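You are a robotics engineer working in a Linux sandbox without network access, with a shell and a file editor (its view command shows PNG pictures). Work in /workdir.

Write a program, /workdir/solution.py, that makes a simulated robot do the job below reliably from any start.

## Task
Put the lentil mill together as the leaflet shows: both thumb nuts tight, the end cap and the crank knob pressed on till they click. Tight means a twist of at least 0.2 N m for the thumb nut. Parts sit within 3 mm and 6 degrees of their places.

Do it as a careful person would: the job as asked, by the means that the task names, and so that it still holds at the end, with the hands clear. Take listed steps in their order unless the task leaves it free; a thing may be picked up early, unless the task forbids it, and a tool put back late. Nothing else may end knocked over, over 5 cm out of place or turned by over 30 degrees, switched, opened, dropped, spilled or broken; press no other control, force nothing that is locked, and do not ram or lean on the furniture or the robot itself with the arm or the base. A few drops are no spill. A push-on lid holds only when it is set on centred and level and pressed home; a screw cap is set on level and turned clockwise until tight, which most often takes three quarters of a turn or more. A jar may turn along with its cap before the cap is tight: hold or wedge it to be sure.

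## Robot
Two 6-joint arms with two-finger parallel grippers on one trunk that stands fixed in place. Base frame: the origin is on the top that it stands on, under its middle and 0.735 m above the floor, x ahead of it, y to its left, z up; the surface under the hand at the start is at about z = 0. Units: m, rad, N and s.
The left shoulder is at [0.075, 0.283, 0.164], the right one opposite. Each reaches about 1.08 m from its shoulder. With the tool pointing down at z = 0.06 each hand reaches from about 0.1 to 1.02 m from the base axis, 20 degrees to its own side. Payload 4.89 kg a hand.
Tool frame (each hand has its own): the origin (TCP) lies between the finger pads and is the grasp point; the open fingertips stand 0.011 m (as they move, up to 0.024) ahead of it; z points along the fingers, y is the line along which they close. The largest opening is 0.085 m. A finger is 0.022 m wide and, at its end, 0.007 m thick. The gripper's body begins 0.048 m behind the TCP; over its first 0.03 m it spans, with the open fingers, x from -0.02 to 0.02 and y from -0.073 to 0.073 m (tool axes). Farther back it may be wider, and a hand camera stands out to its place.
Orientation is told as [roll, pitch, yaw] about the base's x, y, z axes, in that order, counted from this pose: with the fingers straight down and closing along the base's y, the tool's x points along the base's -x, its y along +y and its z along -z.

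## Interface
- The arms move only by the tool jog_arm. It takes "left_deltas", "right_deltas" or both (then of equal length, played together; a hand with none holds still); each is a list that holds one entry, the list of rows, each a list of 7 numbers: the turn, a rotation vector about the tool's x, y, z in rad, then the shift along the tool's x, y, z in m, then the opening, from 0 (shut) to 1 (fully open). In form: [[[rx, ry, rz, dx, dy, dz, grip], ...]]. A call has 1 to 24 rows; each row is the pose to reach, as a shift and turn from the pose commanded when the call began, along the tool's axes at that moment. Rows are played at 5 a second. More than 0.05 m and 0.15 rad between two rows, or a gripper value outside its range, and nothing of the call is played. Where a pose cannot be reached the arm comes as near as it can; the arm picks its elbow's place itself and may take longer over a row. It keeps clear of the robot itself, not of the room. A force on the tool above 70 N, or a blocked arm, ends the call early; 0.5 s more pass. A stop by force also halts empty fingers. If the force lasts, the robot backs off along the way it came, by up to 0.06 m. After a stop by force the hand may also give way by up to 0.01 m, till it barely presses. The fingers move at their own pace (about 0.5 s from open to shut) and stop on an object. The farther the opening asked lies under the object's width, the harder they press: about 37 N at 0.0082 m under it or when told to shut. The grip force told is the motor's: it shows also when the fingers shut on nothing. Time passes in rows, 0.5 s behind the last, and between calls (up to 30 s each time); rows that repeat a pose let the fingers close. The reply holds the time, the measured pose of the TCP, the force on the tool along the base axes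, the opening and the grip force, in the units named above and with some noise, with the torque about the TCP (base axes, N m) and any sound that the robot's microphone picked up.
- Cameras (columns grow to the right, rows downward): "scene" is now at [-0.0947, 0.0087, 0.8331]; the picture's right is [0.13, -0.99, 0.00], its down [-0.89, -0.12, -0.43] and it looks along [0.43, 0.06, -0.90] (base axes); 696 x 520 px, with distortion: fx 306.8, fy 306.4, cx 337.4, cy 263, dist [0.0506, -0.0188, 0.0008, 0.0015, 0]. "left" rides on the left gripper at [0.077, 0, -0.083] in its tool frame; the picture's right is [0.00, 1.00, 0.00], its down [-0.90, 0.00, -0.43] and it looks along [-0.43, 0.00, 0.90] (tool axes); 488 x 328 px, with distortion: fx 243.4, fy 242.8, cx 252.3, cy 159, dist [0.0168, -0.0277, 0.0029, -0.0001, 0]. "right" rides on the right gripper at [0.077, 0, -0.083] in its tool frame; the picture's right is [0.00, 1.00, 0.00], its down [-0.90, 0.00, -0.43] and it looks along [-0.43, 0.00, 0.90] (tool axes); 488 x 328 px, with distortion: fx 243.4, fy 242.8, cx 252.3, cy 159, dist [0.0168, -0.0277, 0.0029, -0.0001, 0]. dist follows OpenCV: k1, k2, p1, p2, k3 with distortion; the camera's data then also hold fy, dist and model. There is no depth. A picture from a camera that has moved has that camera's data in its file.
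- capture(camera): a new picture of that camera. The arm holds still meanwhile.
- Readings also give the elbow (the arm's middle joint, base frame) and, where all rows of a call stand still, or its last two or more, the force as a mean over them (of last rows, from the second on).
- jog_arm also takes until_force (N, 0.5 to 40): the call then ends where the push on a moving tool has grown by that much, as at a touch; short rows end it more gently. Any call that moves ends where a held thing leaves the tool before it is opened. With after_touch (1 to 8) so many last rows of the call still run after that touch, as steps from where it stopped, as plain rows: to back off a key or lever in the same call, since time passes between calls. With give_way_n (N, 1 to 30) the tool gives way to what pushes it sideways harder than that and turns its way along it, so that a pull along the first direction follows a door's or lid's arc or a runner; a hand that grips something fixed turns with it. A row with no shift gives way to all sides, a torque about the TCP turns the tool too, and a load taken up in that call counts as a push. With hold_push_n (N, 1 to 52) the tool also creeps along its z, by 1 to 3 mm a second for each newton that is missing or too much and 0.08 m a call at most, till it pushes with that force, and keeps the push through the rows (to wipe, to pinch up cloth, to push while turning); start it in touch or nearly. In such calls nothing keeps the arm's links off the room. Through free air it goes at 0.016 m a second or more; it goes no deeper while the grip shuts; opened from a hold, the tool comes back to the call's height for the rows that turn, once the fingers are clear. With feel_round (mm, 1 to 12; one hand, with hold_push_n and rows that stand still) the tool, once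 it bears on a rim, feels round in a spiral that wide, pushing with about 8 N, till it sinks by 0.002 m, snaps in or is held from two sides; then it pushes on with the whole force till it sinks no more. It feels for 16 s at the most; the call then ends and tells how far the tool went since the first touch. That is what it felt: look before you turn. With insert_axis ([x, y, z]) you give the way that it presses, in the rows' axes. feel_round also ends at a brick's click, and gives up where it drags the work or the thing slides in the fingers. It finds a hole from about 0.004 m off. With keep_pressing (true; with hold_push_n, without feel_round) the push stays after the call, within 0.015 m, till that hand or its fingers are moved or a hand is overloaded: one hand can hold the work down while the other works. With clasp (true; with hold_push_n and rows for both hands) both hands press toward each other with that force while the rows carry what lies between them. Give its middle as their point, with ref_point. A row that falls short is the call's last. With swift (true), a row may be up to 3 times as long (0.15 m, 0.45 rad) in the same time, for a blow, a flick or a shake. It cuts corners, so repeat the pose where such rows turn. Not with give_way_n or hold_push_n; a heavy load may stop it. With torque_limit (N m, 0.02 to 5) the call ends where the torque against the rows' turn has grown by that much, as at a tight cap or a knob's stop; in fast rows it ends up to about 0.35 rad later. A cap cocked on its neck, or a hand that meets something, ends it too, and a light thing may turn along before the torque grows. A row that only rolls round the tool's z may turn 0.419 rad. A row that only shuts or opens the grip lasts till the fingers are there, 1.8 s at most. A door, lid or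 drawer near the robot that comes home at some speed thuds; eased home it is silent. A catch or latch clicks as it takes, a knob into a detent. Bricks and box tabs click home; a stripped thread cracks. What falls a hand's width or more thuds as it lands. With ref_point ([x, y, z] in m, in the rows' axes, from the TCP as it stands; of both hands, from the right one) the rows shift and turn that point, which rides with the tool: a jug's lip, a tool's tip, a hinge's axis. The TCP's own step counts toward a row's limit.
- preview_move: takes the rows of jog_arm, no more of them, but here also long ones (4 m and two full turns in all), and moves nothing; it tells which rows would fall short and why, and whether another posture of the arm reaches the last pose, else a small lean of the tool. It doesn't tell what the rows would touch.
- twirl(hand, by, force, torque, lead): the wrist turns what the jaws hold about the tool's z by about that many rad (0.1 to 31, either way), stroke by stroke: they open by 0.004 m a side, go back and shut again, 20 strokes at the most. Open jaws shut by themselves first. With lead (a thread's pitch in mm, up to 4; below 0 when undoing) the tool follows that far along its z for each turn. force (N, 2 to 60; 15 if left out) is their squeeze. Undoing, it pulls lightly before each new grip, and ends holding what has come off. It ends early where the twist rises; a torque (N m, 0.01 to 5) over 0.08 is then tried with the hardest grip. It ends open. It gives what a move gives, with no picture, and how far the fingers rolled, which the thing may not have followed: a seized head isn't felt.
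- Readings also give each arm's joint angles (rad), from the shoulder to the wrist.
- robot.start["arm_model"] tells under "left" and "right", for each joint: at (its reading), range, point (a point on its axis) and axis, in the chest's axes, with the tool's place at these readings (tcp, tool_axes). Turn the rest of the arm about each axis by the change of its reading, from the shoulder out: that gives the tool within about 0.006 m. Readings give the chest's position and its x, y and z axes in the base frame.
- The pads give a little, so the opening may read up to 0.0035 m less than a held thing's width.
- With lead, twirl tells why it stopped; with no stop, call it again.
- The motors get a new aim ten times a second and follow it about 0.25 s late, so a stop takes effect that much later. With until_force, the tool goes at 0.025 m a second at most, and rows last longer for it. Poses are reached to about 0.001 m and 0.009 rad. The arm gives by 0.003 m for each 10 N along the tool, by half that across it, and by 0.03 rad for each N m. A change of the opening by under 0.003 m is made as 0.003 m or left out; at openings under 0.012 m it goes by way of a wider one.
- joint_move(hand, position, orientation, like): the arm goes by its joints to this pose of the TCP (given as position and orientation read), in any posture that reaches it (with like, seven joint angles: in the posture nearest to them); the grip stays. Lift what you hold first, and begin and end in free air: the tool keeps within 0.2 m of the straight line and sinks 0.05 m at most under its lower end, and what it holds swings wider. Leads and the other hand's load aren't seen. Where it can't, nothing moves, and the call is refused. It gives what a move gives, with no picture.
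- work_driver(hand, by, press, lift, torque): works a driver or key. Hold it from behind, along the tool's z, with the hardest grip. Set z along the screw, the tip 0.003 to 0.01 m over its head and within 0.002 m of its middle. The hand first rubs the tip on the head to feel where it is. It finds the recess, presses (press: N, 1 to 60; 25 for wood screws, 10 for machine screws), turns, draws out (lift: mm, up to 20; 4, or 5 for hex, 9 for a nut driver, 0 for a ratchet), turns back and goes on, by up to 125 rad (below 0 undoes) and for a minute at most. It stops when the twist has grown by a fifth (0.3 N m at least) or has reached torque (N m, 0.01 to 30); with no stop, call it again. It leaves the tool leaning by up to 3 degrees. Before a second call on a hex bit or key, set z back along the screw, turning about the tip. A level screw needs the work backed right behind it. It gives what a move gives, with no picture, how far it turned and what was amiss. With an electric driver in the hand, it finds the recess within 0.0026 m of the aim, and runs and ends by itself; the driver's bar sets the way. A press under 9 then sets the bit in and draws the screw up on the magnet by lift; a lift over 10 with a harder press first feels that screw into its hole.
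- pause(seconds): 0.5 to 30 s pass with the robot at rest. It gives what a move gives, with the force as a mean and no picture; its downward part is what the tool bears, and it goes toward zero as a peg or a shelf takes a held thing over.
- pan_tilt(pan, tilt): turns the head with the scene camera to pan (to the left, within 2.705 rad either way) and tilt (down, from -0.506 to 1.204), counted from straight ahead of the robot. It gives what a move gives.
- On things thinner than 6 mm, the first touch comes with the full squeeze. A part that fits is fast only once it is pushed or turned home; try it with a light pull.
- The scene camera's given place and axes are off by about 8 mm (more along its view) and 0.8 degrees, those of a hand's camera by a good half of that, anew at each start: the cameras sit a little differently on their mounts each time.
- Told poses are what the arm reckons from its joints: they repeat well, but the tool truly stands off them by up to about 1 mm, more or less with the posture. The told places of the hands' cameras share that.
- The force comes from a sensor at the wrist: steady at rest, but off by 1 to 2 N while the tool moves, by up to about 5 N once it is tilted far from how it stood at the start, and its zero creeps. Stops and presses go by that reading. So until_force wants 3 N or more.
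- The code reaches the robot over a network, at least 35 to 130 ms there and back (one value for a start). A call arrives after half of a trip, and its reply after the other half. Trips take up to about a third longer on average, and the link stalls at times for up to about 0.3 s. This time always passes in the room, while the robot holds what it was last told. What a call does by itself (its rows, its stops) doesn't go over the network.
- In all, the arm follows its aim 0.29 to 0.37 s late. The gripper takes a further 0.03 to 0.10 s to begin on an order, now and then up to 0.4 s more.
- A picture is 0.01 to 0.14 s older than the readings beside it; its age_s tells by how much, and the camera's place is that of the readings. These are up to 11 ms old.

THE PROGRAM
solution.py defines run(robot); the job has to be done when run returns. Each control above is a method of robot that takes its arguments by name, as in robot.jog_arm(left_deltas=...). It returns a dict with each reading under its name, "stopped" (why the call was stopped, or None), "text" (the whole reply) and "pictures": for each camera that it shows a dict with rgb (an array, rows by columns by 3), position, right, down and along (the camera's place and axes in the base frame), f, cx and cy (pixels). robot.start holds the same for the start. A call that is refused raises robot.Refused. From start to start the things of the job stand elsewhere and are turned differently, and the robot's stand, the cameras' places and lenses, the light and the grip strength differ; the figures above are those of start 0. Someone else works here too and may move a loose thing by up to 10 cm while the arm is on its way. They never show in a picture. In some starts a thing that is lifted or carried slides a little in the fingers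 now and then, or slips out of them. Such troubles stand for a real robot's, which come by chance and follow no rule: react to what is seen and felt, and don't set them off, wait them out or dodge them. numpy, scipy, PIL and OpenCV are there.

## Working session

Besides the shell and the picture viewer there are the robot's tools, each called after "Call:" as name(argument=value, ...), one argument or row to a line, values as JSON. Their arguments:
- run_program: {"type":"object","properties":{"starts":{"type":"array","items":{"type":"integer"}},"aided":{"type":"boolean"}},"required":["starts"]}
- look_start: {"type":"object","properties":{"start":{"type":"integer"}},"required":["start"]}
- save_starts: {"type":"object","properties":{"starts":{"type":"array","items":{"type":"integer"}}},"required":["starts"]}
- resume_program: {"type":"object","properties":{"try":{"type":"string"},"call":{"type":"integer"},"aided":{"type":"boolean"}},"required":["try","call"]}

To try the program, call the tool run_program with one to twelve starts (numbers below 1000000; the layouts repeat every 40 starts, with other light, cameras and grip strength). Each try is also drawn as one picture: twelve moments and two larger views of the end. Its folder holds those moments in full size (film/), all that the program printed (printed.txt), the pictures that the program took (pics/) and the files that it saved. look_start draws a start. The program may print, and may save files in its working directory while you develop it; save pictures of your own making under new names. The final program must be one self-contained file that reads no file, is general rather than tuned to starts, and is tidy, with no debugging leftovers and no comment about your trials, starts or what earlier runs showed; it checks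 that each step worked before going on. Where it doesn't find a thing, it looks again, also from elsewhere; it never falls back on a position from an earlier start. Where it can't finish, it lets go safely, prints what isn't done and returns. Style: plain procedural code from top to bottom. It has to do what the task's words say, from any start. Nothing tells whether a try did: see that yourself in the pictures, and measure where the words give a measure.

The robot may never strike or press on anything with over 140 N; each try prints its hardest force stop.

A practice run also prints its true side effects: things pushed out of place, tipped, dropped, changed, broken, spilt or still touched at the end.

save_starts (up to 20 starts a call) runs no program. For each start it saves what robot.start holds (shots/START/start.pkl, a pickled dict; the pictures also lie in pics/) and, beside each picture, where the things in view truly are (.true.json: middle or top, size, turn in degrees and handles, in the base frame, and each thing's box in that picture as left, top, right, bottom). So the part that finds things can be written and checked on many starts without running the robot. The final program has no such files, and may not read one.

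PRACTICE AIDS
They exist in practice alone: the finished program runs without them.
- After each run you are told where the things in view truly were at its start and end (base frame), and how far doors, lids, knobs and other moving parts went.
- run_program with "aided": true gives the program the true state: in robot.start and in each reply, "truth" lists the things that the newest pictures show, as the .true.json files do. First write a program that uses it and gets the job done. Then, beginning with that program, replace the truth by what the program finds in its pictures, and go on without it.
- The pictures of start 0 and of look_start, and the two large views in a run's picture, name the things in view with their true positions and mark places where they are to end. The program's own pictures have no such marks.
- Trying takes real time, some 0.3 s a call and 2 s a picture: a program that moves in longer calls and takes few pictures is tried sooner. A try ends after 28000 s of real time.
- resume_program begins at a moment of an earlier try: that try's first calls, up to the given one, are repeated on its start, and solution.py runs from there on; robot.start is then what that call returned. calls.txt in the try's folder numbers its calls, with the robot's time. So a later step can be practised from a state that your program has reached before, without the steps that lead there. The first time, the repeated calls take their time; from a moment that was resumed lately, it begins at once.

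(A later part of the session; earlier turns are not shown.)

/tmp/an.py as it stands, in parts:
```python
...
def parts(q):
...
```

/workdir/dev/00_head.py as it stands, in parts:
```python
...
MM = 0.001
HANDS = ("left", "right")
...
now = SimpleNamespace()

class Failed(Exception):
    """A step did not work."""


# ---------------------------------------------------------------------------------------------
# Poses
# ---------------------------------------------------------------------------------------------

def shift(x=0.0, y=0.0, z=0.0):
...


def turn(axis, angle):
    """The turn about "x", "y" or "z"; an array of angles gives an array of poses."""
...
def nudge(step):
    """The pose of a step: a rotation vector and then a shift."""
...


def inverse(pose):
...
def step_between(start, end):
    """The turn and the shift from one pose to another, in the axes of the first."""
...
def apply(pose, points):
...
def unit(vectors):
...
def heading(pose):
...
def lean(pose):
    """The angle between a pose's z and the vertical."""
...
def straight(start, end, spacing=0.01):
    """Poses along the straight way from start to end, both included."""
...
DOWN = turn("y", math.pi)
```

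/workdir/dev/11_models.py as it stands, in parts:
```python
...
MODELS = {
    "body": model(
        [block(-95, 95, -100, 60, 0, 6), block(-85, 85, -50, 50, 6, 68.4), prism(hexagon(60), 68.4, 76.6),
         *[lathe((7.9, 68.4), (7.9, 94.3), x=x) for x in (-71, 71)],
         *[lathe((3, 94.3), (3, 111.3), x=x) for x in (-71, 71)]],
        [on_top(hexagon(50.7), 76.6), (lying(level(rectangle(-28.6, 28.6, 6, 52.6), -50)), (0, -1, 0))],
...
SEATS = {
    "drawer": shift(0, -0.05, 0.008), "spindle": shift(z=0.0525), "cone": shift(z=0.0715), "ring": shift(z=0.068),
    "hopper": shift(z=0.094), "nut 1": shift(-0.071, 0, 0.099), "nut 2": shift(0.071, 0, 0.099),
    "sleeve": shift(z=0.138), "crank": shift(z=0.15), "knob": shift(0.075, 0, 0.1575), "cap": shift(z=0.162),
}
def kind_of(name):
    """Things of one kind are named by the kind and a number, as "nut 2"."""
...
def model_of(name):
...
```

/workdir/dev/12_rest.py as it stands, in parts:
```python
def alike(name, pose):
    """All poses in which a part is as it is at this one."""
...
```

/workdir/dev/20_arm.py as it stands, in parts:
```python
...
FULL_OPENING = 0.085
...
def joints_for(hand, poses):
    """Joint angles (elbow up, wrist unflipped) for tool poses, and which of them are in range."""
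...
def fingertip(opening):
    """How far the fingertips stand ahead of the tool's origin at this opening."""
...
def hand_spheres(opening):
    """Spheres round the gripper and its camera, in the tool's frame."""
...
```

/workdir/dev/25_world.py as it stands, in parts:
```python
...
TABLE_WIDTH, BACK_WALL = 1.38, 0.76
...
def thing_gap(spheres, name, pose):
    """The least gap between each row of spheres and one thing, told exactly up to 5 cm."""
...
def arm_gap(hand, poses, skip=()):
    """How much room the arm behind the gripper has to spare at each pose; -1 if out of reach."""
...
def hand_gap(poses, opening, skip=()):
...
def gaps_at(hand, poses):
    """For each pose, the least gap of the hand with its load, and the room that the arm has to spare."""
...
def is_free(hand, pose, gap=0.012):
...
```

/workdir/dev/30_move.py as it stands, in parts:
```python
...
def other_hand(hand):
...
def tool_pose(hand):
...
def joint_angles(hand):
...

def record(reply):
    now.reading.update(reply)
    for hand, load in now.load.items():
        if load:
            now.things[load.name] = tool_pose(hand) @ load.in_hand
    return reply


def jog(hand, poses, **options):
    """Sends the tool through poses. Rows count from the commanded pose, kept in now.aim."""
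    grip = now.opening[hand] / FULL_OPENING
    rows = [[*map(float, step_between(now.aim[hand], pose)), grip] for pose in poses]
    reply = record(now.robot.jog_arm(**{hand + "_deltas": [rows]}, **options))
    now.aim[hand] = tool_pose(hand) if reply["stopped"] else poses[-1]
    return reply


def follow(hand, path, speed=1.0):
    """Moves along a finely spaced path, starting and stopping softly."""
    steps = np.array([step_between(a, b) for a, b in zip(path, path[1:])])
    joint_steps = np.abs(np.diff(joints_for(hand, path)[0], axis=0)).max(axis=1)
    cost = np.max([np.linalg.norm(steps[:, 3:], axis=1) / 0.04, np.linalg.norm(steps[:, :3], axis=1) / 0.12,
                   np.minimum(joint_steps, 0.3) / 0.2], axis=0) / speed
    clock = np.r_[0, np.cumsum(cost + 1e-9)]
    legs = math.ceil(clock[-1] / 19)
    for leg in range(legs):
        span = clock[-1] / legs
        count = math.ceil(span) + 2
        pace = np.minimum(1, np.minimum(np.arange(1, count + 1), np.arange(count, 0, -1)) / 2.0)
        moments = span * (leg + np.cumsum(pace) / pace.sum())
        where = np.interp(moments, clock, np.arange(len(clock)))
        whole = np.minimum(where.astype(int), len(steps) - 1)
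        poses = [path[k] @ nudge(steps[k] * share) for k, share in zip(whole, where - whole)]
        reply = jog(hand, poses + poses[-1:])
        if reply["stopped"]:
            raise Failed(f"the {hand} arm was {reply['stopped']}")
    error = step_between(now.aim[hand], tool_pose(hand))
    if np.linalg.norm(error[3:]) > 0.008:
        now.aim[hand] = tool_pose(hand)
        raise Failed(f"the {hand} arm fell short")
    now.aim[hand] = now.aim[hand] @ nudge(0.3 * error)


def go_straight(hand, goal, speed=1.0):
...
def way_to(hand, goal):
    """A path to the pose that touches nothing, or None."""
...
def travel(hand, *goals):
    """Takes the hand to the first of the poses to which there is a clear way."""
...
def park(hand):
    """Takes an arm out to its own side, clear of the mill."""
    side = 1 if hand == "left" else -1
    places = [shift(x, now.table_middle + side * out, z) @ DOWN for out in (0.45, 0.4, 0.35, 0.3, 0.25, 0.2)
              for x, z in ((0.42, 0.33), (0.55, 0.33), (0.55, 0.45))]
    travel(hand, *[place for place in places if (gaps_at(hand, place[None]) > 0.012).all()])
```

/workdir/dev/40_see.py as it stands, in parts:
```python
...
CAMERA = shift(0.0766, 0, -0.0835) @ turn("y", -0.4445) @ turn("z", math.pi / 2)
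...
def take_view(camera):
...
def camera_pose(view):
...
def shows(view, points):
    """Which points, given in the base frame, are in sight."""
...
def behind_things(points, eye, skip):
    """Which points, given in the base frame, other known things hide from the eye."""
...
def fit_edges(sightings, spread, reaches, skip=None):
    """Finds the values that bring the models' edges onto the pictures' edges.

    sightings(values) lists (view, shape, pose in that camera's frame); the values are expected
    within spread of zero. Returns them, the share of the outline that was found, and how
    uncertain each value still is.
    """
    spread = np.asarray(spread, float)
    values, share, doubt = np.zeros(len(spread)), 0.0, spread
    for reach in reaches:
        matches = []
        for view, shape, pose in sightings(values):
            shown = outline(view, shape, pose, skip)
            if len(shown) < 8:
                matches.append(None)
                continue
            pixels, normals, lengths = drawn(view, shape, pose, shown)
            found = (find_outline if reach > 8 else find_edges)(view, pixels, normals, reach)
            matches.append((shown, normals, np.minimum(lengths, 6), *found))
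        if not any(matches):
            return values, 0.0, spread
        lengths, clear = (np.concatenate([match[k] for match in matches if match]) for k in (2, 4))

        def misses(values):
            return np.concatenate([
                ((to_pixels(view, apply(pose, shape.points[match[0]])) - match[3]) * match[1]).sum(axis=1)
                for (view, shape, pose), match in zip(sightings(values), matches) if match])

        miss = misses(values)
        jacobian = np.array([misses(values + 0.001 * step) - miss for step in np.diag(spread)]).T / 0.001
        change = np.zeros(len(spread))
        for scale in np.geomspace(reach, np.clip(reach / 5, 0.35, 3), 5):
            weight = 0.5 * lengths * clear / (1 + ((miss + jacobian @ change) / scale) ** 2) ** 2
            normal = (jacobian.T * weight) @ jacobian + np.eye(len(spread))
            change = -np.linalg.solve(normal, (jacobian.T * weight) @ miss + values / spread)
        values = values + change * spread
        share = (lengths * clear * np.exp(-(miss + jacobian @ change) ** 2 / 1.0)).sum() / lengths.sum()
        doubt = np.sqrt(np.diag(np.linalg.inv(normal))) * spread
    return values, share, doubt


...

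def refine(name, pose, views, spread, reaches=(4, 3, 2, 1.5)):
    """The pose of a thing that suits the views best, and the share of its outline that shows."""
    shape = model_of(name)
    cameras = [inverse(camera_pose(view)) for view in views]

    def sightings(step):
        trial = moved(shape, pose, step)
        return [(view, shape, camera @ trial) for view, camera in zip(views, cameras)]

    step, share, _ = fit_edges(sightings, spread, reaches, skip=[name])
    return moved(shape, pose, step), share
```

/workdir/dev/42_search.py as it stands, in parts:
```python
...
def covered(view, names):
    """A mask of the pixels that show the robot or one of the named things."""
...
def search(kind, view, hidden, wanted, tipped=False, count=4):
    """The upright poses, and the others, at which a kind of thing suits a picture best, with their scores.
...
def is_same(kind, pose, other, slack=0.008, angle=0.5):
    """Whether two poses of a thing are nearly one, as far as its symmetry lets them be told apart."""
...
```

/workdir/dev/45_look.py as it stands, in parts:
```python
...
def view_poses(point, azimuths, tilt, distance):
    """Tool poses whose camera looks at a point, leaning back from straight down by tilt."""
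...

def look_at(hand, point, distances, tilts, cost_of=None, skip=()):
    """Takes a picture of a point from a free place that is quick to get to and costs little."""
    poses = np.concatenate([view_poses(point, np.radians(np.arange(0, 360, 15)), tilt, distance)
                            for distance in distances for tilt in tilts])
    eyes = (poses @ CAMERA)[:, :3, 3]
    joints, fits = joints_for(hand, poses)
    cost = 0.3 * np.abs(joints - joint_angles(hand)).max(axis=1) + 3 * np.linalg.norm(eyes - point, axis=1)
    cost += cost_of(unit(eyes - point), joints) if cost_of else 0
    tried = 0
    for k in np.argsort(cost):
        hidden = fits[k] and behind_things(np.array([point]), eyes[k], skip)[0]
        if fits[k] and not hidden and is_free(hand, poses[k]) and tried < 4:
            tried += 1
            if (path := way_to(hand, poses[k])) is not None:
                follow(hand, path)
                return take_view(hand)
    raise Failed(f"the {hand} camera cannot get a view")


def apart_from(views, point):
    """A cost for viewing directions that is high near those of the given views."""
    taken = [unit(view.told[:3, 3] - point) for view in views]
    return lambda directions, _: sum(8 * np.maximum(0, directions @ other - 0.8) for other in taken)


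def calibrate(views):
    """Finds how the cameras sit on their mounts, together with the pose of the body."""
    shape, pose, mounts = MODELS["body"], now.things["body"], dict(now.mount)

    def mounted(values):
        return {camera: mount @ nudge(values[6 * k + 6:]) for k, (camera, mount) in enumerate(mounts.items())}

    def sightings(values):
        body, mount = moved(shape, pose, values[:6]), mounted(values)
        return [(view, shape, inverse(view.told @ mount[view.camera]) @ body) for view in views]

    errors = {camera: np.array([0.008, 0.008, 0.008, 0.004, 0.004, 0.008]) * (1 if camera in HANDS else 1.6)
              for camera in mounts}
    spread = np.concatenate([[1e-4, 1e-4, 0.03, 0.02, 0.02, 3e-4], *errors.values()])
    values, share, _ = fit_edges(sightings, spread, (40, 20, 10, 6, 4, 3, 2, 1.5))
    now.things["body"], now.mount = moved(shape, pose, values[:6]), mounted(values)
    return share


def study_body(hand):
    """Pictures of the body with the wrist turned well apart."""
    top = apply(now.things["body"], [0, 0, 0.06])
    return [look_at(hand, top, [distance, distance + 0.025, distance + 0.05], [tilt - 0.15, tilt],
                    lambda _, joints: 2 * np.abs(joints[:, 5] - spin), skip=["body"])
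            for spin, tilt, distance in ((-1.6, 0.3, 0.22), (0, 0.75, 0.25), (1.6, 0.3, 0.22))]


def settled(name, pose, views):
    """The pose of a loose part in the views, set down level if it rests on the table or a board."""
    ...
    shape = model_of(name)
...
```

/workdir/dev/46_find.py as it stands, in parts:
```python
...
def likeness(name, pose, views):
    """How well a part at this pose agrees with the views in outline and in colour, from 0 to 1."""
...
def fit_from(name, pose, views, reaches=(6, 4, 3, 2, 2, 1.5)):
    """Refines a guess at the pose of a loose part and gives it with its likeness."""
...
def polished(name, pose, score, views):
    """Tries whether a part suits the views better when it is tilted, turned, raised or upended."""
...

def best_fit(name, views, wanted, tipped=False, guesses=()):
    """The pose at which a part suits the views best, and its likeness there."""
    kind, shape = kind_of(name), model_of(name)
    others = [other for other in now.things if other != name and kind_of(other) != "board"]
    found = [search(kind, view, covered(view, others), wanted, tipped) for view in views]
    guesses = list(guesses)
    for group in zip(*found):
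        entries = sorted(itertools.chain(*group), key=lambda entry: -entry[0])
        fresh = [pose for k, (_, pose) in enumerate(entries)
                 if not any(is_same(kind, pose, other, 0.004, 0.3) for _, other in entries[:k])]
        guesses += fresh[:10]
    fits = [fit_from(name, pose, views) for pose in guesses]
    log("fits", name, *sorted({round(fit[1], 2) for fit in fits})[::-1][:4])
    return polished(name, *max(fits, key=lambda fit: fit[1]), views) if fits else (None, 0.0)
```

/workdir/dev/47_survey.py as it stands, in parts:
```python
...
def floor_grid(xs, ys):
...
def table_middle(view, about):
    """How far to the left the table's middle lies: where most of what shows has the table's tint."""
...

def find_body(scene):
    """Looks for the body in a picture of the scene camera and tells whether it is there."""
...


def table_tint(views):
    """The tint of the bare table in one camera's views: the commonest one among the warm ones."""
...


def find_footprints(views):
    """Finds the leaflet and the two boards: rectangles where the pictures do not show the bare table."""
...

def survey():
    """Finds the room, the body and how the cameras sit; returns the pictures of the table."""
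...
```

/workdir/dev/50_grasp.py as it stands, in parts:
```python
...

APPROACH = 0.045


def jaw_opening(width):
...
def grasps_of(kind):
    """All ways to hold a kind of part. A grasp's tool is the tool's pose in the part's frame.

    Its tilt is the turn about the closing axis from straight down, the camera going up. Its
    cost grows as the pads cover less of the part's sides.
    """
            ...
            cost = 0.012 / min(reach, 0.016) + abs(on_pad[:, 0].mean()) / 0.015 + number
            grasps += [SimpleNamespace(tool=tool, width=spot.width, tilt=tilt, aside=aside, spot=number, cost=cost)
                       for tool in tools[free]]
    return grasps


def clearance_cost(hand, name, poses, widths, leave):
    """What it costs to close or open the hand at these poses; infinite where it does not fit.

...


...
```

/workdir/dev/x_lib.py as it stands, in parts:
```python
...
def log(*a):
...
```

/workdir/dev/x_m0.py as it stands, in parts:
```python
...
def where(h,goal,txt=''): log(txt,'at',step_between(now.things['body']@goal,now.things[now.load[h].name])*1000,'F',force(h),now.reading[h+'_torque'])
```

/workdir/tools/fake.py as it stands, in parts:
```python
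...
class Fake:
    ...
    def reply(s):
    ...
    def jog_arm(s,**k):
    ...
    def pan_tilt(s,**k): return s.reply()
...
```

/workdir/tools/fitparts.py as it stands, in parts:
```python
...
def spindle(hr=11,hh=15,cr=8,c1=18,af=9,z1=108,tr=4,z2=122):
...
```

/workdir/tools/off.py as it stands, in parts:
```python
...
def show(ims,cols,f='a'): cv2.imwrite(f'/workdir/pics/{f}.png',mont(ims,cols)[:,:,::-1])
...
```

```bash
cd /workdir && python3 - <<'EOF'
def sub(p,old,new,end=None):
    s=open(p).read()
    if end is not None: old=s[s.index(old):s.index(end) if end else None]
    assert old in s,(p,old[:40]); open(p,'w').write(s.replace(old,new))

sub('dev/40_see.py','def refine(','''def refine(name, pose, views, spread, reaches=(4, 3, 2, 1.5), pivot=None):
    """The pose of a thing that suits the views best, and the share of its outline that shows.

    The spread is told in the frame of the pivot, or else in the base's axes about the thing's middle.
    """
    shape = model_of(name)
    pivot = shift(*apply(pose, shape.middle)) if pivot is None else pivot
    cameras, local = [inverse(camera_pose(view)) for view in views], inverse(pivot) @ pose

    def sightings(step):
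        trial = pivot @ nudge(step) @ local
        return [(view, shape, camera @ trial) for view, camera in zip(views, cameras)]

    step, share = fit_edges(sightings, spread, reaches, skip=[name])
    return pivot @ nudge(step) @ local, share


''','')
sub('dev/40_see.py','''Returns them, the share of the outline that was found, and how
    uncertain each value still is.''','''Returns them and the share of the outline that was found.''')
sub('dev/40_see.py','values, share, doubt = np.zeros(len(spread)), 0.0, spread','values, share = np.zeros(len(spread)), 0.0')
sub('dev/40_see.py','return values, 0.0, spread','return values, 0.0')
sub('dev/40_see.py','''        doubt = np.sqrt(np.diag(np.linalg.inv(normal))) * spread
    return values, share, doubt''','''    return values, share''')
sub('dev/45_look.py','values, share, _ = fit_edges','values, share = fit_edges')

sub('dev/30_move.py','def record(','''def record(reply):
    now.reading.update(reply)
    now.heard += str(reply.get("heard") or "")
    for hand, load in now.load.items():
        if load:
            now.things[load.name] = tool_pose(hand) @ load.in_hand
    return reply


def force_on(hand):
    return np.array(now.reading[hand + "_force"])


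def play(hand, steps, **options):
    """Plays steps from the commanded pose, kept in now.aim; tells whether an asked limit ended them."""
    rows = [[*map(float, step), now.opening[hand] / FULL_OPENING] for step in steps]
    stopped = record(now.robot.jog_arm(**{hand + "_deltas": [rows]}, **options))["stopped"]
    now.aim[hand] = tool_pose(hand) if stopped else now.aim[hand] @ nudge(steps[-1])
    now.parked.discard(hand)
    if stopped and not (options and "asked" in stopped):
        raise Failed(f"the {hand} arm stopped: {stopped}")
    return bool(stopped)


def jog(hand, poses, **options):
    return play(hand, [step_between(now.aim[hand], pose) for pose in poses], **options)


def set_grip(hand, opening):
    now.opening[hand] = opening
    jog(hand, [now.aim[hand]])


def feel_to(hand, goal, force, pace=0.002):
    """Goes straight towards a pose, by pace a row, and tells whether a push stopped the hand."""
    path = straight(now.aim[hand], goal, pace)[1:]
    return any(jog(hand, part, until_force=force) for part in np.array_split(path, math.ceil(len(path) / 24)))


''','def follow(')
sub('dev/30_move.py','''        reply = jog(hand, poses + poses[-1:])
        if reply["stopped"]:
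            raise Failed(f"the {hand} arm was {reply['stopped']}")
''','''        jog(hand, poses + poses[-1:])
''')
sub('dev/30_move.py','''    travel(hand, *[place for place in places if (gaps_at(hand, place[None]) > 0.012).all()])
''','''    if hand not in now.parked:
        travel(hand, *[place for place in places if (gaps_at(hand, place[None]) > 0.012).all()])
        now.parked.add(hand)


def hands_for(point):
    """Gives the hands in turn, the nearer one first, each once the other is out of its way."""
    for hand in HANDS if point[1] > now.table_middle / 2 else HANDS[::-1]:
        park(other_hand(hand))
        yield hand
''')

sub('dev/45_look.py','def look_at(','''def look_at(hand, point, distances, tilts, cost_of=None, skip=(), opening=FULL_OPENING):
    """A picture of a point from a free place that is quick to get to and costs little, or None."""
    poses = np.concatenate([view_poses(point, np.radians(np.arange(0, 360, 15)), tilt, distance)
                            for distance in distances for tilt in tilts])
    eyes = (poses @ CAMERA)[:, :3, 3]
    joints, fits = joints_for(hand, poses)
    cost = 0.3 * np.abs(joints - joint_angles(hand)).max(axis=1) + 3 * np.linalg.norm(eyes - point, axis=1)
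    cost += whim(len(cost)) + (cost_of(unit(eyes - point), joints) if cost_of else 0)
    usable = (pose for pose in poses[np.argsort(np.where(fits, cost, np.inf))[:fits.sum()]]
              if not behind_things(np.array([point]), (pose @ CAMERA)[:3, 3], skip)[0]
              and is_free(hand, pose) and hand_gap(pose[None], opening)[0] > 0.012)
    for pose in itertools.islice(usable, 5):
        if (path := way_to(hand, pose)) is not None:
            follow(hand, path)
            if now.opening[hand] != opening:
                set_grip(hand, opening)
            return take_view(hand)
    return None


def look(point, *options, **named):
    """A picture of a point, taken by whichever hand can."""
    for hand in hands_for(point):
        if view := look_at(hand, point, *options, **named):
            return view
    raise Failed("neither camera can get a view")


''','def apart_from(')
sub('dev/45_look.py','def study_body(','''def body_views(hand):
    """Pictures of the body with the wrist turned well apart."""
    top = apply(now.things["body"], [0, 0, 0.06])
    views = [look_at(hand, top, [distance, distance + 0.025, distance + 0.05], [tilt - 0.15, tilt],
                     lambda _, joints: 2 * np.abs(joints[:, 5] - spin), skip=["body", *now.seated])
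             for spin, tilt, distance in ((-1.6, 0.3, 0.22), (0, 0.75, 0.25), (1.6, 0.3, 0.22))]
    return [view for view in views if view]


''','def settled(')
sub('dev/00_head.py','''class Failed(Exception):
    """A step did not work."""
''','''class Failed(Exception):
    """A step did not work."""


def whim(count):
    """Small random costs that make a step go another way each time that it is tried again."""
    return now.chance.uniform(0, 0.25 * now.attempt, count)
''')

sub('dev/50_grasp.py','def clearance_cost(','''def clearance_cost(hand, name, poses, widths, moves):
    """What it costs to close or open the hand at these poses; infinite where it does not fit.

    The empty hand comes and goes along its own axis; with the part it makes the moves.
    """
    cost = np.full(len(poses), np.inf)
    for width in np.unique(widths):
        keep = np.flatnonzero(widths == width)
        least = np.full(len(keep), np.inf)
        stations = [(np.eye(4), back, jaw_opening(width)) for back in (0, 0.015, APPROACH)]
        for move, back, opening in [(np.eye(4), 0, width), *stations, *[(move, 0, width) for move in moves]]:
            trial = move @ poses[keep] @ shift(z=-back)
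            least = np.minimum(least, hand_gap(trial, opening, [name]))
            good = least > 0.0012
            if back == APPROACH or opening == width:
                good[good] = arm_gap(hand, trial[good], [name]) > 0.004
            keep, least = keep[good], least[good]
            if not len(keep):
                break
        cost[keep] = 0.001 / np.minimum(least, 0.004)
    return cost


def posture_cost(hand, poses):
    """Low for a tool that points down with the wrist in mid range; infinite if it is in the table."""
    joints, fits = joints_for(hand, poses)
    spheres = hand_spheres(0.01)[::3]
    above = (poses[:, 2, :3] @ spheres[:, :3].T + poses[:, 2, 3:] - spheres[:, 3]).min(axis=1) > -0.004
    cost = 0.5 * (1 + poses[:, 2, 2]) + 0.08 * joints[:, 5] ** 2 + 0.3 * (joints[:, 4] - math.pi / 2) ** 2
    return np.where(fits & above & (poses[:, 2, 2] < 0.1), cost, np.inf)


def choose_grasp(hand, name, goals, moves):
    """The best grasp that takes a part from where it is to one of the goals, with that goal, or None.

    The moves are changes of pose, in the base frame, that the part must be free to make from its goal.
    """
    grasps = grasps_of(kind_of(name))
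    tools = np.array([grasp.tool for grasp in grasps])
    widths = np.array([grasp.width for grasp in grasps])
    picks = now.things[name] @ tools
    own = np.array([grasp.cost for grasp in grasps]) + posture_cost(hand, picks) + 2 * whim(len(grasps))
    usable = np.flatnonzero(np.isfinite(own))
    own[usable] += clearance_cost(hand, name, picks[usable], widths[usable], LIFTS)
    usable = np.flatnonzero(np.isfinite(own))
    if not len(usable):
        return None
    costs = own[usable] + np.array([posture_cost(hand, goal @ tools[usable]) for goal in goals])
    order = np.argsort(costs, axis=None)[:min(np.isfinite(costs).sum(), 30000)]
    best, least = None, np.inf
    for first in range(0, len(order), 300):
        which, column = np.unravel_index(order[first:first + 300], costs.shape)
        numbers, cost = usable[column], costs[which, column]
        if least < cost[0] + 0.35:
            break
        cost += clearance_cost(hand, name, goals[which] @ tools[numbers], widths[numbers], moves)
        if cost.min() < least:
            best, least = (grasps[numbers[cost.argmin()]], goals[which[cost.argmin()]]), cost.min()
    return best


''','')
sub('dev/50_grasp.py','APPROACH = 0.045\n','APPROACH = 0.045\nLIFTS = [shift(z=0.012), shift(z=0.04)]\n')
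sub('dev/50_grasp.py','SimpleNamespace(tool=tool, width=spot.width, tilt=tilt, aside=aside, spot=number, cost=cost)\n                       for tool in tools[free]]','SimpleNamespace(tool=tool, width=spot.width, cost=cost) for tool in tools[free]]')
sub('dev/50_grasp.py','''    Its tilt is the turn about the closing axis from straight down, the camera going up. Its
    cost grows as the pads cover less of the part's sides.''','''    Its cost grows as the pads cover less of the part's sides.''')

sub('dev/47_survey.py','def survey(','''def find_parts(views):
    """Finds the parts in the views, the big ones first, so that they cannot be taken for small ones."""
    for name in ("hopper", "drawer", "crank", "spindle", "ring", "cone", "knob", "nut 1", "nut 2", "cap", "sleeve"):
        holders = [now.things["board 1"] @ shift(x, 0, 0.01) for x in (-0.08, 0.08)] * (name == "spindle")
        hand = "left" if name in ("drawer", "spindle", "cone", "ring") else "right"
        for seeing in ([view for view in views if view.camera == hand][:4], views):
            pose, score = best_fit(name, seeing, on_table, guesses=holders)
            if score > 0.35:
                now.things[name] = pose
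                break
        log(name, score)
        if name == "spindle" and name in now.things:
            now.things["holder"] = shift(*pose[:2, 3], 0.01)


def survey():
    """Finds the room, the body, how the cameras sit, and the parts."""
    now.things, now.mount = {}, {camera: np.eye(4) for camera in (*HANDS, "scene")}
    now.table_middle = table_middle(spot_body(), now.things["body"][1, 3])
    for hand in sorted(HANDS, key=lambda hand: -abs(tool_pose(hand)[1, 3])):
        park(hand)
    record(now.robot.pan_tilt(pan=math.atan2(now.table_middle, 0.5), tilt=1.1))
    views = [take_view("scene")]
    for hand, side in (("right", -1), ("left", 1)):
        now.tag = 'survey'  # DEV
        views += filter(None, [look_at(hand, (x, now.table_middle + side * y, 0), [0.32, 0.35], [0],
                                       lambda _, joints: abs(joints[:, 5]), skip=["body"], opening=0.0)
                               for x, y in ((0.44, 0.38), (0.25, 0.38), (0.25, 0.13), (0.44, 0.13))])
        now.tag = 'body'  # DEV
        views += body_views(hand)
        park(hand)
    if calibrate([view for view in views if shows(view, middle_of("body"))[0]]) < 0.45:
        raise Failed("the pictures of the body do not agree")
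    now.table_middle = table_middle(views[0], now.things["body"][1, 3])
    now.tint = {camera: table_tint([view for view in views if view.camera == camera]) for camera in now.mount}
    find_footprints(views)
    find_parts(views[1:])
    now.surveyed = True
    for name in SEATS:
        if name not in now.things:
            inspect(name)


''','')
sub('dev/47_survey.py','def find_body(','''def spot_body():
    """Finds the body roughly with the scene camera, and gives the picture that shows it."""
    for pan in (None, 0.0, 0.4, -0.4):
        if pan is not None:
            record(now.robot.pan_tilt(pan=pan, tilt=1.1))
        scene, fits = take_view("scene"), [(None, 0.0)]
        for _, pose in search("body", scene, covered(scene, []), lambda point: 0.1 < point[0] < 0.55, count=10)[0]:
            pose = shift(z=-pose[2, 3]) @ pose
            fits.append(refine("body", pose, [scene], [1e-4, 1e-4, 0.1, 0.015, 0.015, 0.002], (8, 6, 4, 3, 2)))
        pose, share = max(fits, key=lambda fit: fit[1])
        log("body", share)
        if share > 0.35:
            move_mill(pose)
            return scene
    raise Failed("the body of the mill is not to be seen")


''','def table_tint(')
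sub('dev/46_find.py','def best_fit(','''def best_fit(name, views, wanted, tipped=False, guesses=()):
    """The pose at which a part suits the views best, and its likeness there."""
    kind = kind_of(name)
    others = [other for other in now.things if other != name and kind_of(other) not in ("board", "holder")]
    others += ["holder"] * ("holder" in now.things and name != "spindle")
    found = [search(kind, view, covered(view, others), wanted, tipped) for view in views]
    guesses = list(guesses)
    for group in zip(*found):
        entries = sorted(itertools.chain(*group), key=lambda entry: -entry[0])
        guesses += [pose for k, (_, pose) in enumerate(entries)
                    if not any(is_same(kind, pose, other, 0.004, 0.3) for _, other in entries[:k])][:10]
    fits = [fit_from(name, pose, views) for pose in guesses]
    return polished(name, *max(fits, key=lambda fit: fit[1]), views) if fits else (None, 0.0)


def middle_of(name):
    return apply(now.things[name], model_of(name).middle)


def on_table(point):
    return 0.0 < point[0] < BACK_WALL and abs(point[1] - now.table_middle) < TABLE_WIDTH / 2


def close_up(name, earlier=()):
    """A picture of a part from near by, and from another side than the earlier ones."""
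    point, distances = middle_of(name), model_of(name).radius + np.array([0.14, 0.17, 0.21, 0.26])
    cost_of = apart_from(earlier, point)
    return look(point, distances, [0.3, 0.55, 0.8], lambda ways, joints: cost_of(ways, joints) + abs(ways[:, 2] - 0.8),
                skip=[name, "holder"])


def whereabouts(name):
    """Gives the poses where a part may be: its last one, then what pictures of the table show."""
    places = [(x, now.table_middle + y, 0) for x in (0.14, 0.31, 0.48) for y in np.arange(-0.5, 0.51, 0.2)]
    last = middle_of(name) if name in now.things else middle_of("body")
    if name in now.things and last[2] < model_of(name).radius + 0.02:
        yield now.things[name]
    for place in [(*last[:2], 0), *sorted(places, key=lambda place: np.linalg.norm(place - last))]:
        now.things.pop(name, None)
        try:
            view = look(place, [0.3, 0.35, 0.42], [0, 0.3, 0.6], lambda ways, _: -3 * ways[:, 2],
                        skip=list(now.things), opening=0.0)
        except Failed:
            continue
        pose, score = best_fit(name, [view], on_table, tipped=True)
        log("seek", name, score)
        if score > 0.3:
            yield pose


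def inspect(name):
    """Finds a loose part afresh in two close pictures, and gives them."""
    for guess in whereabouts(name):
        now.things[name], views = guess, []
        for _ in range(4):
            point = middle_of(name)
            views = [*views[-1:], close_up(name, views[-1:])]
            pose, score = best_fit(name, views, lambda spot: np.linalg.norm(spot - point) < 0.05, True, [now.things[name]])
            scores = [likeness(name, pose, [view]) for view in views]
            log("inspect", name, score, *scores, step_between(now.things[name], pose) * 1000)
            if score < 0.25:
                break
            now.things[name] = pose
            if len(views) == 2 and score > 0.35 and min(scores) > 0.25:
                now.things[name] = settled(name, pose, views)[0]
                return views
    raise Failed(f"the {name} is not to be found")


def move_mill(pose):
    """Notes a new pose of the body, and with it those of the parts on it."""
    for name in now.seated:
        now.things[name] = pose @ inverse(now.things["body"]) @ now.things[name]
    now.things["body"] = pose


''','')
EOF
cat > dev/60_handle.py <<'EOF'
# ---------------------------------------------------------------------------------------------
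# Picking up, setting aside and fetching
# ---------------------------------------------------------------------------------------------

def holds(hand, width):
    return abs(now.reading[hand + "_gripper_width"] + 0.0012 - width) < 0.0035


def back_off(hand, width):
    """Opens the fingers from a thing of this width and draws them back."""
    now.load[hand] = None
    set_grip(hand, jaw_opening(width))
    go_straight(hand, tool_pose(hand) @ shift(z=-APPROACH), 0.5)


def close_in(hand, goal, width):
    """Moves the open fingers round a thing of this width and shuts them on it."""
    go_straight(hand, goal @ shift(z=-0.03))
    if not feel_to(hand, goal, 6, 0.004):
        set_grip(hand, 0.0)
        log("grip", now.reading[hand + "_gripper_width"], now.reading[hand + "_gripper_force"])
        if holds(hand, width):
            return
    back_off(hand, width)
    raise Failed("the fingers did not get their hold")


def pick(hand, name, grasp, views):
    """Takes a part up, after a last look at it from just above."""
    travel(hand, now.things[name] @ grasp.tool @ shift(z=-APPROACH))
    set_grip(hand, jaw_opening(grasp.width))
    view = take_view(hand)
    pose, _ = settled(name, now.things[name], [*views, view])
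    share = refine(name, pose, [view], [0.02, 0.02, 0.02, 0.0005, 0.0005, 0.0005], (2, 1.5))[1]
    log("pregrasp", name, share, step_between(now.things[name], pose) * 1000, "tool", grasp.tool[:3, 2], grasp.cost)
    if share < 0.2 and shows(view, apply(pose, model_of(name).inside)).mean() > 0.6:
        raise Failed(f"the {name} is no longer where it was")
    now.things[name] = pose
    close_in(hand, pose @ grasp.tool, grasp.width)
    now.load[hand] = SimpleNamespace(name=name, in_hand=inverse(grasp.tool), width=grasp.width, way_out=None)
    go_straight(hand, LIFTS[-1] @ tool_pose(hand), 0.4)


def carrying(hand, pose):
    """The pose of the tool at which the part in it has this one."""
    return pose @ inverse(now.load[hand].in_hand)


def in_front_of_slot(points, margin):
    x, y, _ = apply(inverse(now.things["body"]), points).T
    return (np.abs(x) < 0.05 + margin) & (-0.19 - margin < y) & (y < 0)


def free_spots(name):
    """A few level places with much room round them, well apart, as poses."""
    reach = model_of(name).radius + 0.015
    points = floor_grid(np.arange(0.2, 0.47, 0.02), now.table_middle + np.arange(-0.42, 0.43, 0.02))
    cost = np.where(in_front_of_slot(points, reach), np.inf, np.linalg.norm(points - middle_of(name), axis=1))
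    spheres = np.c_[points + [0, 0, 0.03], np.full(len(points), 0.08)][:, None]
    room = np.full(len(points), 0.13)
    for other, pose in now.things.items():
        if kind_of(other) == "board":
            outside = (np.abs(apply(inverse(pose), points)) - model_of(other).bounds[0][1])[:, :2].max(axis=1)
            points[outside < 0, 2] = 0.01
            cost[np.abs(outside) < reach] = np.inf
        elif other != name:
            room = np.minimum(room, thing_gap(spheres, other, pose) + 0.08)
    cost += np.where(room > reach, 12 * (0.13 - room), np.inf) + np.abs(points[:, 0] - 0.34) + whim(len(points))
    spots = []
    while len(spots) < 4 and np.isfinite(cost.min()):
        spots.append(shift(*points[cost.argmin()]))
        cost[np.linalg.norm(points - spots[-1][:3, 3], axis=1) < 0.1] = np.inf
    return spots


def places_for(name):
    """Gives sets of poses in which a part can be left for later, those nearest to upright first."""
    shape, spots = model_of(name), free_spots(name)
    rests = sorted(shape.rests, key=lean)
    if name == "spindle":
        rests = rests[1:]
        if "holder" in now.things:
            yield now.things["holder"] @ turn("z", np.radians(np.arange(0, 360, 15)))
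    for rest, spot in itertools.product(rests, spots):
        variants = alike(name, rest)[::1 if lean(rest) > 0.1 else shape.symmetry]
        yield np.concatenate([spot @ turn("z", angle) @ variants for angle in np.radians(np.arange(0, 360, 30))])


def set_down(hand, pose):
    """Brings the part in a hand to a pose on the table and lets go of it."""
    tool = carrying(hand, pose)
    travel(hand, LIFTS[-1] @ tool)
    go_straight(hand, shift(z=0.018) @ tool, 0.5)
    feel_to(hand, shift(z=-0.004) @ tool, 3, 0.0012)
    jog(hand, [shift(z=0.0006) @ now.aim[hand]])
    back_off(hand, now.load[hand].width)


def set_aside(name, views):
    """Moves a part to a free place, as nearly upright as can be; tells whether there was a way."""
    for hand in hands_for(middle_of(name)):
        for goals in places_for(name):
            if plan := choose_grasp(hand, name, goals, LIFTS):
                log("aside", name, hand, plan[1][:3, 3], lean(now.things[name]), lean(plan[1]))
                pick(hand, name, plan[0], views)
                set_down(hand, plan[1])
                return True
    return False


def put_back(hand):
    """Gets rid of the part in a hand: on a free place if it can, else straight below."""
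    load = now.load[hand]
    if load.way_out is not None:
        feel_to(hand, load.way_out, 20, 0.004)
        load.way_out = None
    for goals in places_for(load.name):
        tools = carrying(hand, goals)
        cost = posture_cost(hand, tools) + clearance_cost(hand, load.name, tools, np.full(len(tools), load.width), LIFTS)
        if np.isfinite(cost.min()) and way_to(hand, LIFTS[-1] @ tools[cost.argmin()]) is not None:
            return set_down(hand, goals[cost.argmin()])
    feel_to(hand, shift(z=-middle_of(load.name)[2]) @ now.aim[hand], 4, 0.003)
    back_off(hand, load.width)


def loose_parts():
    return [name for name in SEATS if name in now.things and name not in now.seated]


def fetch(name, seat, moves):
    """Picks a part up in such a way that it can go to a seat, moving it or its neighbours first if need be.

    Seat and moves are told in the body's frame. Gives the hand, and the seat as the part will lie in it.
    """
    for _ in range(5):
        views, body = inspect(name), now.things["body"]
        for hand in hands_for(middle_of(name)):
            if plan := choose_grasp(hand, name, alike(name, body @ seat), body @ moves @ inverse(body)):
                pick(hand, name, plan[0], views)
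                return hand, inverse(body) @ plan[1]
        neighbours = sorted(loose_parts(), key=lambda other: np.linalg.norm(middle_of(other) - middle_of(name)))
        if not any(set_aside(other, views if other == name else inspect(other)) for other in neighbours[:3]):
            break
    raise Failed(f"there is no way to take hold of the {name}")


EOF
cat > dev/70_steps.py <<'EOF'
# ---------------------------------------------------------------------------------------------
# Fitting parts to the mill
# ---------------------------------------------------------------------------------------------

# How far above its seat a part is clear of the mill, and how far above it the fingers let go.
CLEAR = {"spindle": 0.035, "cone": 0.11, "ring": 0.12, "hopper": 0.095, "nut": 0.03, "sleeve": 0.055,
         "crank": 0.045, "knob": 0.035, "cap": 0.032}
LET_GO = {"cone": 0.005, "nut": 0.0065}
HUB = SEATS["crank"] @ shift(z=0.006)


def dipped(angle):
    """The move, in the body's frame, of the crank as its far end dips."""
    return HUB @ turn("y", angle) @ inverse(HUB)


def seat_of(name):
    """Where a part ends up in the body's frame; the crank hangs a little on the spindle."""
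    return dipped(0.07) @ SEATS[name] if name in ("crank", "knob") else SEATS[name]


def study_mill(view):
    """Corrects the pose of the mill from a view; looks for it anew if it is not there."""
    pose, share = refine("body", now.things["body"], [view], [0.002, 0.002, 0.006, 0.002, 0.002, 0.001], (5, 3, 2, 1.5))
    log("mill", share, step_between(now.things["body"], pose) * 1000)
    if share < 0.3:
        now.mill_lost = True
        raise Failed("the mill is no longer where it was")
    move_mill(pose)


def find_mill():
    for hand in HANDS:
        park(hand)
    spot_body()
    views = body_views(next(hands_for(middle_of("body"))))
    pose, share = refine("body", now.things["body"], views, [1e-4, 1e-4, 0.03, 0.01, 0.01, 0.002], (20, 10, 6, 4, 3, 2, 1.5))
    if share < 0.35:
        raise Failed("the mill is not to be found")
    move_mill(pose)
    now.mill_lost = False


def load_seen(hand, views, starts=((0, 0, 0),)):
    """The pose of the part in a hand as the views show it: it may have slid and turned between the pads."""
    load = now.load[hand]
    pads = tool_pose(hand) @ shift(z=fingertip(load.width) - 0.006)
    local = inverse(pads) @ now.things[load.name]
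    fits = [refine(load.name, pads @ nudge([0, angle, 0, x, 0, z]) @ local, views,
                   [0.01, 0.1, 0.03, 0.003, 0.0005, 0.003], (6, 4, 3, 2, 1.5), pads) for angle, x, z in starts]
    pose, share = max(fits, key=lambda fit: fit[1])
    slide = step_between(pads, pose @ inverse(local))
    log("load", load.name, len(views), share, slide * 1000)
    return pose, share, slide


def watch(hand):
    """Finds how the part lies in a hand with the help of the other hand's camera."""
    load, other = now.load[hand], other_hand(hand)
    views, point, closing = [take_view(hand)], middle_of(load.name), tool_pose(hand)[:3, 1]
    study_mill(views[0])
    if view := look_at(other, point, [0.2, 0.25, 0.3, 0.36], [0.9, 1.15, 1.4],
                       lambda ways, _: 2 * np.abs(np.abs(ways @ closing) - 0.75), skip=[load.name, "spindle"]):
        body, share = refine("body", now.things["body"], [view], [0.002, 0.002, 0.003, 0.001, 0.001, 0.001])
        if share > 0.3:
            view.told = now.things["body"] @ inverse(body) @ view.told
        views.append(view)
        park(other)
    pose, share, _ = load_seen(hand, views, itertools.product((0, -0.25, 0.25), *[(0, -0.005, 0.005)] * 2))
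    if share < 0.3:
        raise Failed(f"the {load.name} is not to be seen in the fingers")
    load.in_hand, now.things[load.name] = inverse(tool_pose(hand)) @ pose, pose


def hover(hand, pose):
    """Carries a part to a pose in the body's frame, and makes sure of the mill and of the hold there."""
    travel(hand, carrying(hand, now.things["body"] @ pose))
    view = take_view(hand)
    study_mill(view)
    _, share, slide = load_seen(hand, [view])
    across = slide[3:] @ [0.78, 0, 0.63]
    if share < 0.3 or abs(slide[1]) > 0.05 or abs(across) > 0.0015 or np.linalg.norm(slide[3:]) > 0.0035:
        watch(hand)


def slide_in(hand, goal, way_out):
    """Moves a part from way_out to a goal, both in the body's frame, and feels about where it sticks."""
    load = now.load[hand]
    back = shift(*unit((way_out - goal)[:3, 3]) * 0.003)
    axis = back[:3, 3] / 0.003
    sides = np.linalg.svd(axis[None])[2][1:]
    feints = [shift(*radius * np.array([math.cos(way), math.sin(way)]) @ sides)
              for radius in (0.0008, 0.0018) for way in np.radians([0, 180, 60, 240, 120, 300])]
    if load.name in ("cone", "crank"):
        feints = [*turn("z", np.radians([6, -6])), *feints[:6], *turn("z", np.radians([12, -12, 18, -18, 24, -24, 30]))]

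    def tool_at(pose):
        return carrying(hand, now.things["body"] @ pose)

    def short_by():
        return (inverse(now.things["body"]) @ now.things[load.name] - goal)[:3, 3] @ axis

    def push(feint, depth):
        feel_to(hand, tool_at(shift(*axis * depth) @ feint @ goal), 5, 0.002)
        log("push", load.name, short_by() * 1000, force_on(hand))
        return short_by() < depth + 0.005

    def line_up(feint, depth):
        if hand_gap(tool_at(goal)[None], load.width, [load.name])[0] < -0.001:
            raise Failed(f"the {load.name} has slid too far in the fingers")
        go_straight(hand, tool_at(shift(*axis * depth) @ feint @ goal), 0.5)

    line_up(np.eye(4), (way_out - goal)[:3, 3] @ axis)
    load.way_out = now.aim[hand]
    if push(np.eye(4), -0.003):
        return
    jog(hand, [tool_at(back @ inverse(now.things["body"]) @ now.things[load.name])])
    watch(hand)
    stuck = max(0.0, short_by() - 0.003)
    for feint in [np.eye(4), *feints]:
        line_up(feint, stuck + 0.003)
        if push(feint, max(-0.003, stuck - 0.009)) and (stuck < 0.006 or push(shift(*feint[:3, 3]), -0.003)):
            return
        if short_by() < stuck - 0.004:
            stuck = short_by()
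        line_up(feint, stuck + 0.003)
    raise Failed(f"the {load.name} does not go in")


def note_seated(name, seat):
    now.things[name] = now.things["body"] @ seat
    if name not in now.seated:
        now.seated.append(name)


def is_at(name, seat, hand=None):
    """Whether pictures show a part at a seat: first that of the hand as it stands, then two more."""
    known, views = now.things.get(name), []
    now.things[name] = now.things["body"] @ seat
    for number in range(3):
        views.append(take_view(hand) if hand and not number else close_up(name, views))
        pose, share = refine(name, now.things[name], views[-2:], [0.03, 0.03, 0.04, 0.001, 0.001, 0.002])
        miss = step_between(now.things[name], pose)
        log("at", name, share, miss * 1000)
        if share > 0.33 and np.linalg.norm(miss[3:]) < 0.003 and np.linalg.norm(miss[:2]) < 0.1:
            return True
    now.things[name] = now.things[name] if known is None else known
    return False


def leave_on(hand, seat):
    """Lets go of a part on the mill and checks that it sits there."""
    name = now.load[hand].name
    back_off(hand, now.load[hand].width)
    if not is_at(name, seat, hand):
        raise Failed(f"the {name} does not sit in its place")
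    note_seated(name, seat)


def start_drawer():
    """Sets the drawer half way into its slot."""
    half_in = shift(y=-0.045) @ SEATS["drawer"]
    if now.attempt and is_at("drawer", half_in):
        return note_seated("drawer", half_in)
    for name in loose_parts():
        if name != "drawer" and in_front_of_slot(middle_of(name)[None], model_of(name).radius)[0]:
            set_aside(name, inspect(name))
    moves = np.array([shift(y=-0.016), shift(y=-0.052)])
    hand, goal = fetch("drawer", shift(z=0.004) @ half_in, moves)
    hover(hand, moves[-1] @ goal)
    slide_in(hand, goal, moves[-1] @ goal)
    feel_to(hand, shift(z=-0.004) @ now.aim[hand], 4)
    leave_on(hand, shift(y=0.003) @ half_in)


def push_drawer():
    """Pushes the drawer home by its knob with the side of the shut fingers."""
    body = now.things["body"]
    knob = inverse(body) @ now.things["drawer"] @ shift(0, -0.0256, 0.024)
    home = -0.05 - 0.0256 - 0.011
    pushers = [shift(0, 0, knob[2, 3]) @ turn("y", slant) @ turn("z", way) @ DOWN @ shift(z=0.009 - fingertip(0))
               for slant in np.radians([0, 20, -20, 40, -40]) for way in (math.pi / 2, -math.pi / 2)]
    for hand in hands_for(middle_of("drawer")):
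        for pusher in pushers:
            start, end = body @ shift(y=knob[1, 3] - 0.019) @ pusher, body @ shift(y=home + 0.004) @ pusher
            poses = np.array([start @ shift(z=-APPROACH), start, end, end @ shift(z=-APPROACH)])
            if hand_gap(poses, 0.0, ["drawer"]).min() > 0.002 and arm_gap(hand, poses).min() > 0.003:
                set_grip(hand, 0.0)
                travel(hand, poses[0])
                feel_to(hand, start, 6, 0.004)
                feel_to(hand, end, 8, 0.003)
                left_out = home - (inverse(body) @ tool_pose(hand))[1, 3]
                log("drawer left out", left_out * 1000)
                note_seated("drawer", shift(y=-max(0.0, left_out)) @ SEATS["drawer"])
                go_straight(hand, body @ shift(0, -0.004, 0) @ inverse(body) @ tool_pose(hand))
                go_straight(hand, now.aim[hand] @ shift(z=-APPROACH))
                if left_out > 0.002:
                    raise Failed("the drawer is not shut")
                return
    raise Failed("neither hand can get at the drawer")


def put_on(name):
    """Sets a part on the mill from above."""
    kind = kind_of(name)
    seat = shift(z=LET_GO["nut"]) @ seat_of(name) if kind == "nut" else seat_of(name)
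    if now.attempt and is_at(name, seat):
        return note_seated(name, seat)
    above = LET_GO.get(kind, 0.0)
    moves = np.array([shift(z=share * (CLEAR[kind] - above)) for share in (0.3, 1)])
    hand, goal = fetch(name, shift(z=above) @ SEATS[name], moves)
    hover(hand, moves[-1] @ goal)
    slide_in(hand, shift(z=0.003 * (name == "cone")) @ goal, moves[-1] @ goal)
    jog(hand, [shift(z=0.0005) @ now.aim[hand]])
    leave_on(hand, seat)


def roll(hand, angle, sink=0.0, **options):
    """Turns the tool about its own axis while it sinks; tells whether a limit ended that."""
    count = math.ceil(abs(angle) / 0.4)
    return play(hand, np.arange(1, count + 1)[:, None] / count * [0, 0, angle, 0, 0, sink], **options)


def tighten(name):
    """Runs a nut down its stud with long strokes of the wrist, then twists it tight."""
    width, turns = MODELS["nut"].grips[0].width, turn("z", np.radians(np.arange(0, 360, 10)))
    grip_pose = SEATS[name] @ shift(z=0.0175 + fingertip(width)) @ DOWN
    for hand in hands_for(middle_of(name)):
        poses = now.things["body"] @ grip_pose @ turns
        spins = joints_for(hand, poses)[0][:, 5]
        if arm_gap(hand, poses[np.abs(spins) < 2.8]).min() > 0:
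            break
    else:
        raise Failed(f"neither hand can turn the {name}")
    grip_pose = grip_pose @ turns[np.abs(spins - np.clip(joint_angles(hand)[5], -2.5, 1.0)).argmin()]
    travel(hand, now.things["body"] @ grip_pose @ shift(z=-APPROACH))
    set_grip(hand, jaw_opening(width))
    study_mill(take_view(hand))
    close_in(hand, now.things["body"] @ grip_pose, width)
    try:
        turned, feed = 0.0, 0.001
        while turned < 32 and not now.attempt:
            angle = min(33 - turned, 2.7 - joint_angles(hand)[5])
            turned += angle
            stiff = roll(hand, angle, feed + angle / (2 * math.pi) * MM, torque_limit=0.15)
            set_grip(hand, width + 0.009)
            roll(hand, (-2.7 if turned < 32 and not stiff else 0.0) - joint_angles(hand)[5], -feed)
            set_grip(hand, width - 0.007)
            feed = 0.0
            if stiff:
                break
        log("turned", turned)
        tight = any("torque" in (record(now.robot.twirl(hand=hand, by=20, force=15, torque=0.3, lead=1.0))["stopped"] or "")
                    for _ in range(3))
    finally:
        now.aim[hand] = tool_pose(hand)
        back_off(hand, width)
    if not tight or not is_at(name, SEATS[name], hand):
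        raise Failed(f"the {name} is not tight")
    note_seated(name, SEATS[name])


def crank_seen(views):
    """The pose of the crank in the body's frame, as the views show it."""
    body = now.things["body"]
    fits = [refine("crank", body @ turn("z", angle) @ inverse(body) @ now.things["crank"], views,
                   [0.015, 0.015, 0.1, 0.0005, 0.0005, 0.0005], pivot=body @ HUB) for angle in (0, -0.1, 0.1, -0.25, 0.25)]
    pose, share = max(fits, key=lambda fit: fit[1])
    log("crank", share, step_between(body @ seat_of("crank"), pose) * 1000)
    if share < 0.25:
        raise Failed("the crank is not to be seen")
    now.things["crank"] = pose
    return inverse(body) @ pose


def press_on(name):
    """Presses the knob or the cap on till it clicks. Under the knob the crank dips, and the hand goes along."""
    now.heard = ""
    moves = np.array([shift(z=0.3 * CLEAR[name]), *[dipped(0.27)] * (name == "knob"), shift(z=CLEAR[name])])
    hand, goal = fetch(name, seat_of(name), moves)
    hover(hand, moves[-1] @ goal)
    if name == "knob":
        goal = crank_seen([take_view(hand)]) @ inverse(seat_of("crank")) @ goal
    slide_in(hand, goal @ shift(z=0.002), goal @ shift(z=CLEAR[name]))
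    body, rest = now.things["body"], now.aim[hand]
    pose, path, unloaded = inverse(body) @ now.things[name], [rest], force_on(hand)
    while "snap" not in now.heard and len(path) < 26 and (force_on(hand) - unloaded)[2] < 30:
        dips = name == "knob" and len(path) < 14
        pose = dipped(0.02) @ pose @ shift(z=-0.0005) if dips else pose @ shift(z=-0.0012)
        path.append(carrying(hand, body @ pose))
        jog(hand, straight(path[-2], path[-1], 0.001)[1:])
        log("press", name, force_on(hand) - unloaded, step_between(body @ goal, now.things[name]) * 1000, now.heard)
    jog(hand, [*path[::-2], rest])
    if "snap" not in now.heard or "pop" in now.heard:
        raise Failed(f"the {name} did not click")
    leave_on(hand, goal)


def point_crank():
    """Turns the crank by its knob till it points along the body, as on the leaflet."""
    for _ in range(3):
        views = [close_up("crank")]
        views.append(close_up("crank", views))
        study_mill(views[-1])
        crank = crank_seen(views)
        note_seated("knob", crank @ inverse(SEATS["crank"]) @ SEATS["knob"])
        if abs(heading(crank)) < 0.025:
            return
        body = now.things["body"]
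        swing = body @ turn("z", -heading(crank)) @ inverse(body)
        for hand in hands_for(middle_of("knob")):
            if plan := choose_grasp(hand, "knob", (swing @ now.things["knob"])[None], []):
                grasp = plan[0]
                travel(hand, now.things["knob"] @ grasp.tool @ shift(z=-APPROACH))
                set_grip(hand, jaw_opening(grasp.width))
                close_in(hand, now.things["knob"] @ grasp.tool, grasp.width)
                feel_to(hand, swing @ now.aim[hand], 10)
                back_off(hand, grasp.width)
                now.things["crank"] = swing @ now.things["crank"]
                break
    raise Failed("the crank does not stay along the body")


# ---------------------------------------------------------------------------------------------
# The job
# ---------------------------------------------------------------------------------------------

def empty_hands():
    for hand in HANDS:
        now.aim[hand] = tool_pose(hand)
        if load := now.load[hand]:
            set_grip(hand, 0.0)
            if now.reading[hand + "_gripper_width"] > load.width - 0.005:
                put_back(hand)
            else:
                back_off(hand, load.width)


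def persist(step, *arguments):
    """Tries a step till it works, a few times at most; tells whether it did."""
    for now.attempt in range(6):
        try:
            empty_hands()
            if now.mill_lost:
                find_mill()
            step(*arguments)
            return True
        except (Failed, now.robot.Refused) as trouble:
            print(f"{step.__name__} {' '.join(arguments)}: {trouble}")
    return False


def clear_hands():
    for hand in HANDS:
        park(hand)


STEPS = [(survey,), (start_drawer,), (push_drawer,), (put_on, "spindle"), (put_on, "cone"), (put_on, "ring"),
         (put_on, "hopper"), (put_on, "nut 1"), (tighten, "nut 1"), (put_on, "nut 2"), (tighten, "nut 2"),
         (put_on, "sleeve"), (put_on, "crank"), (press_on, "knob"), (press_on, "cap"), (point_crank,)]


def begin(robot):
    vars(now).update(
        robot=robot, reading=dict(robot.start), heard="", chance=np.random.default_rng(0), attempt=0,
        opening=dict.fromkeys(HANDS, FULL_OPENING), load=dict.fromkeys(HANDS), parked=set(), things={}, seated=[],
        tint={"scene": np.zeros(2)}, table_middle=0.0, surveyed=False, mill_lost=False)
    now.aim = {hand: tool_pose(hand) for hand in HANDS}


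def run(robot):
    begin(robot)
    for number, step in enumerate(STEPS):
        if not persist(*step):
            print("Not done:", ", ".join(" ".join([left.__name__, *names]) for left, *names in STEPS[number:]))
            break
    now.mill_lost = False
    persist(clear_hands)
EOF
tools/build.sh && grep -h "torque" runs/01[3-5]_start20/printed.txt | cut -c1-250 | sort | uniq | head -5
```

```text
   <143 twirl> fingers rolled: 9.617 strokes: 5 stopped: the twist at the wrist rose to the torque asked for
   <145 twirl> fingers rolled: 0.349 strokes: 2 stopped: the twist at the wrist rose to the torque asked for
   <196 twirl> fingers rolled: 3.997 strokes: 4 stopped: the twist at the wrist rose to the torque asked for
```

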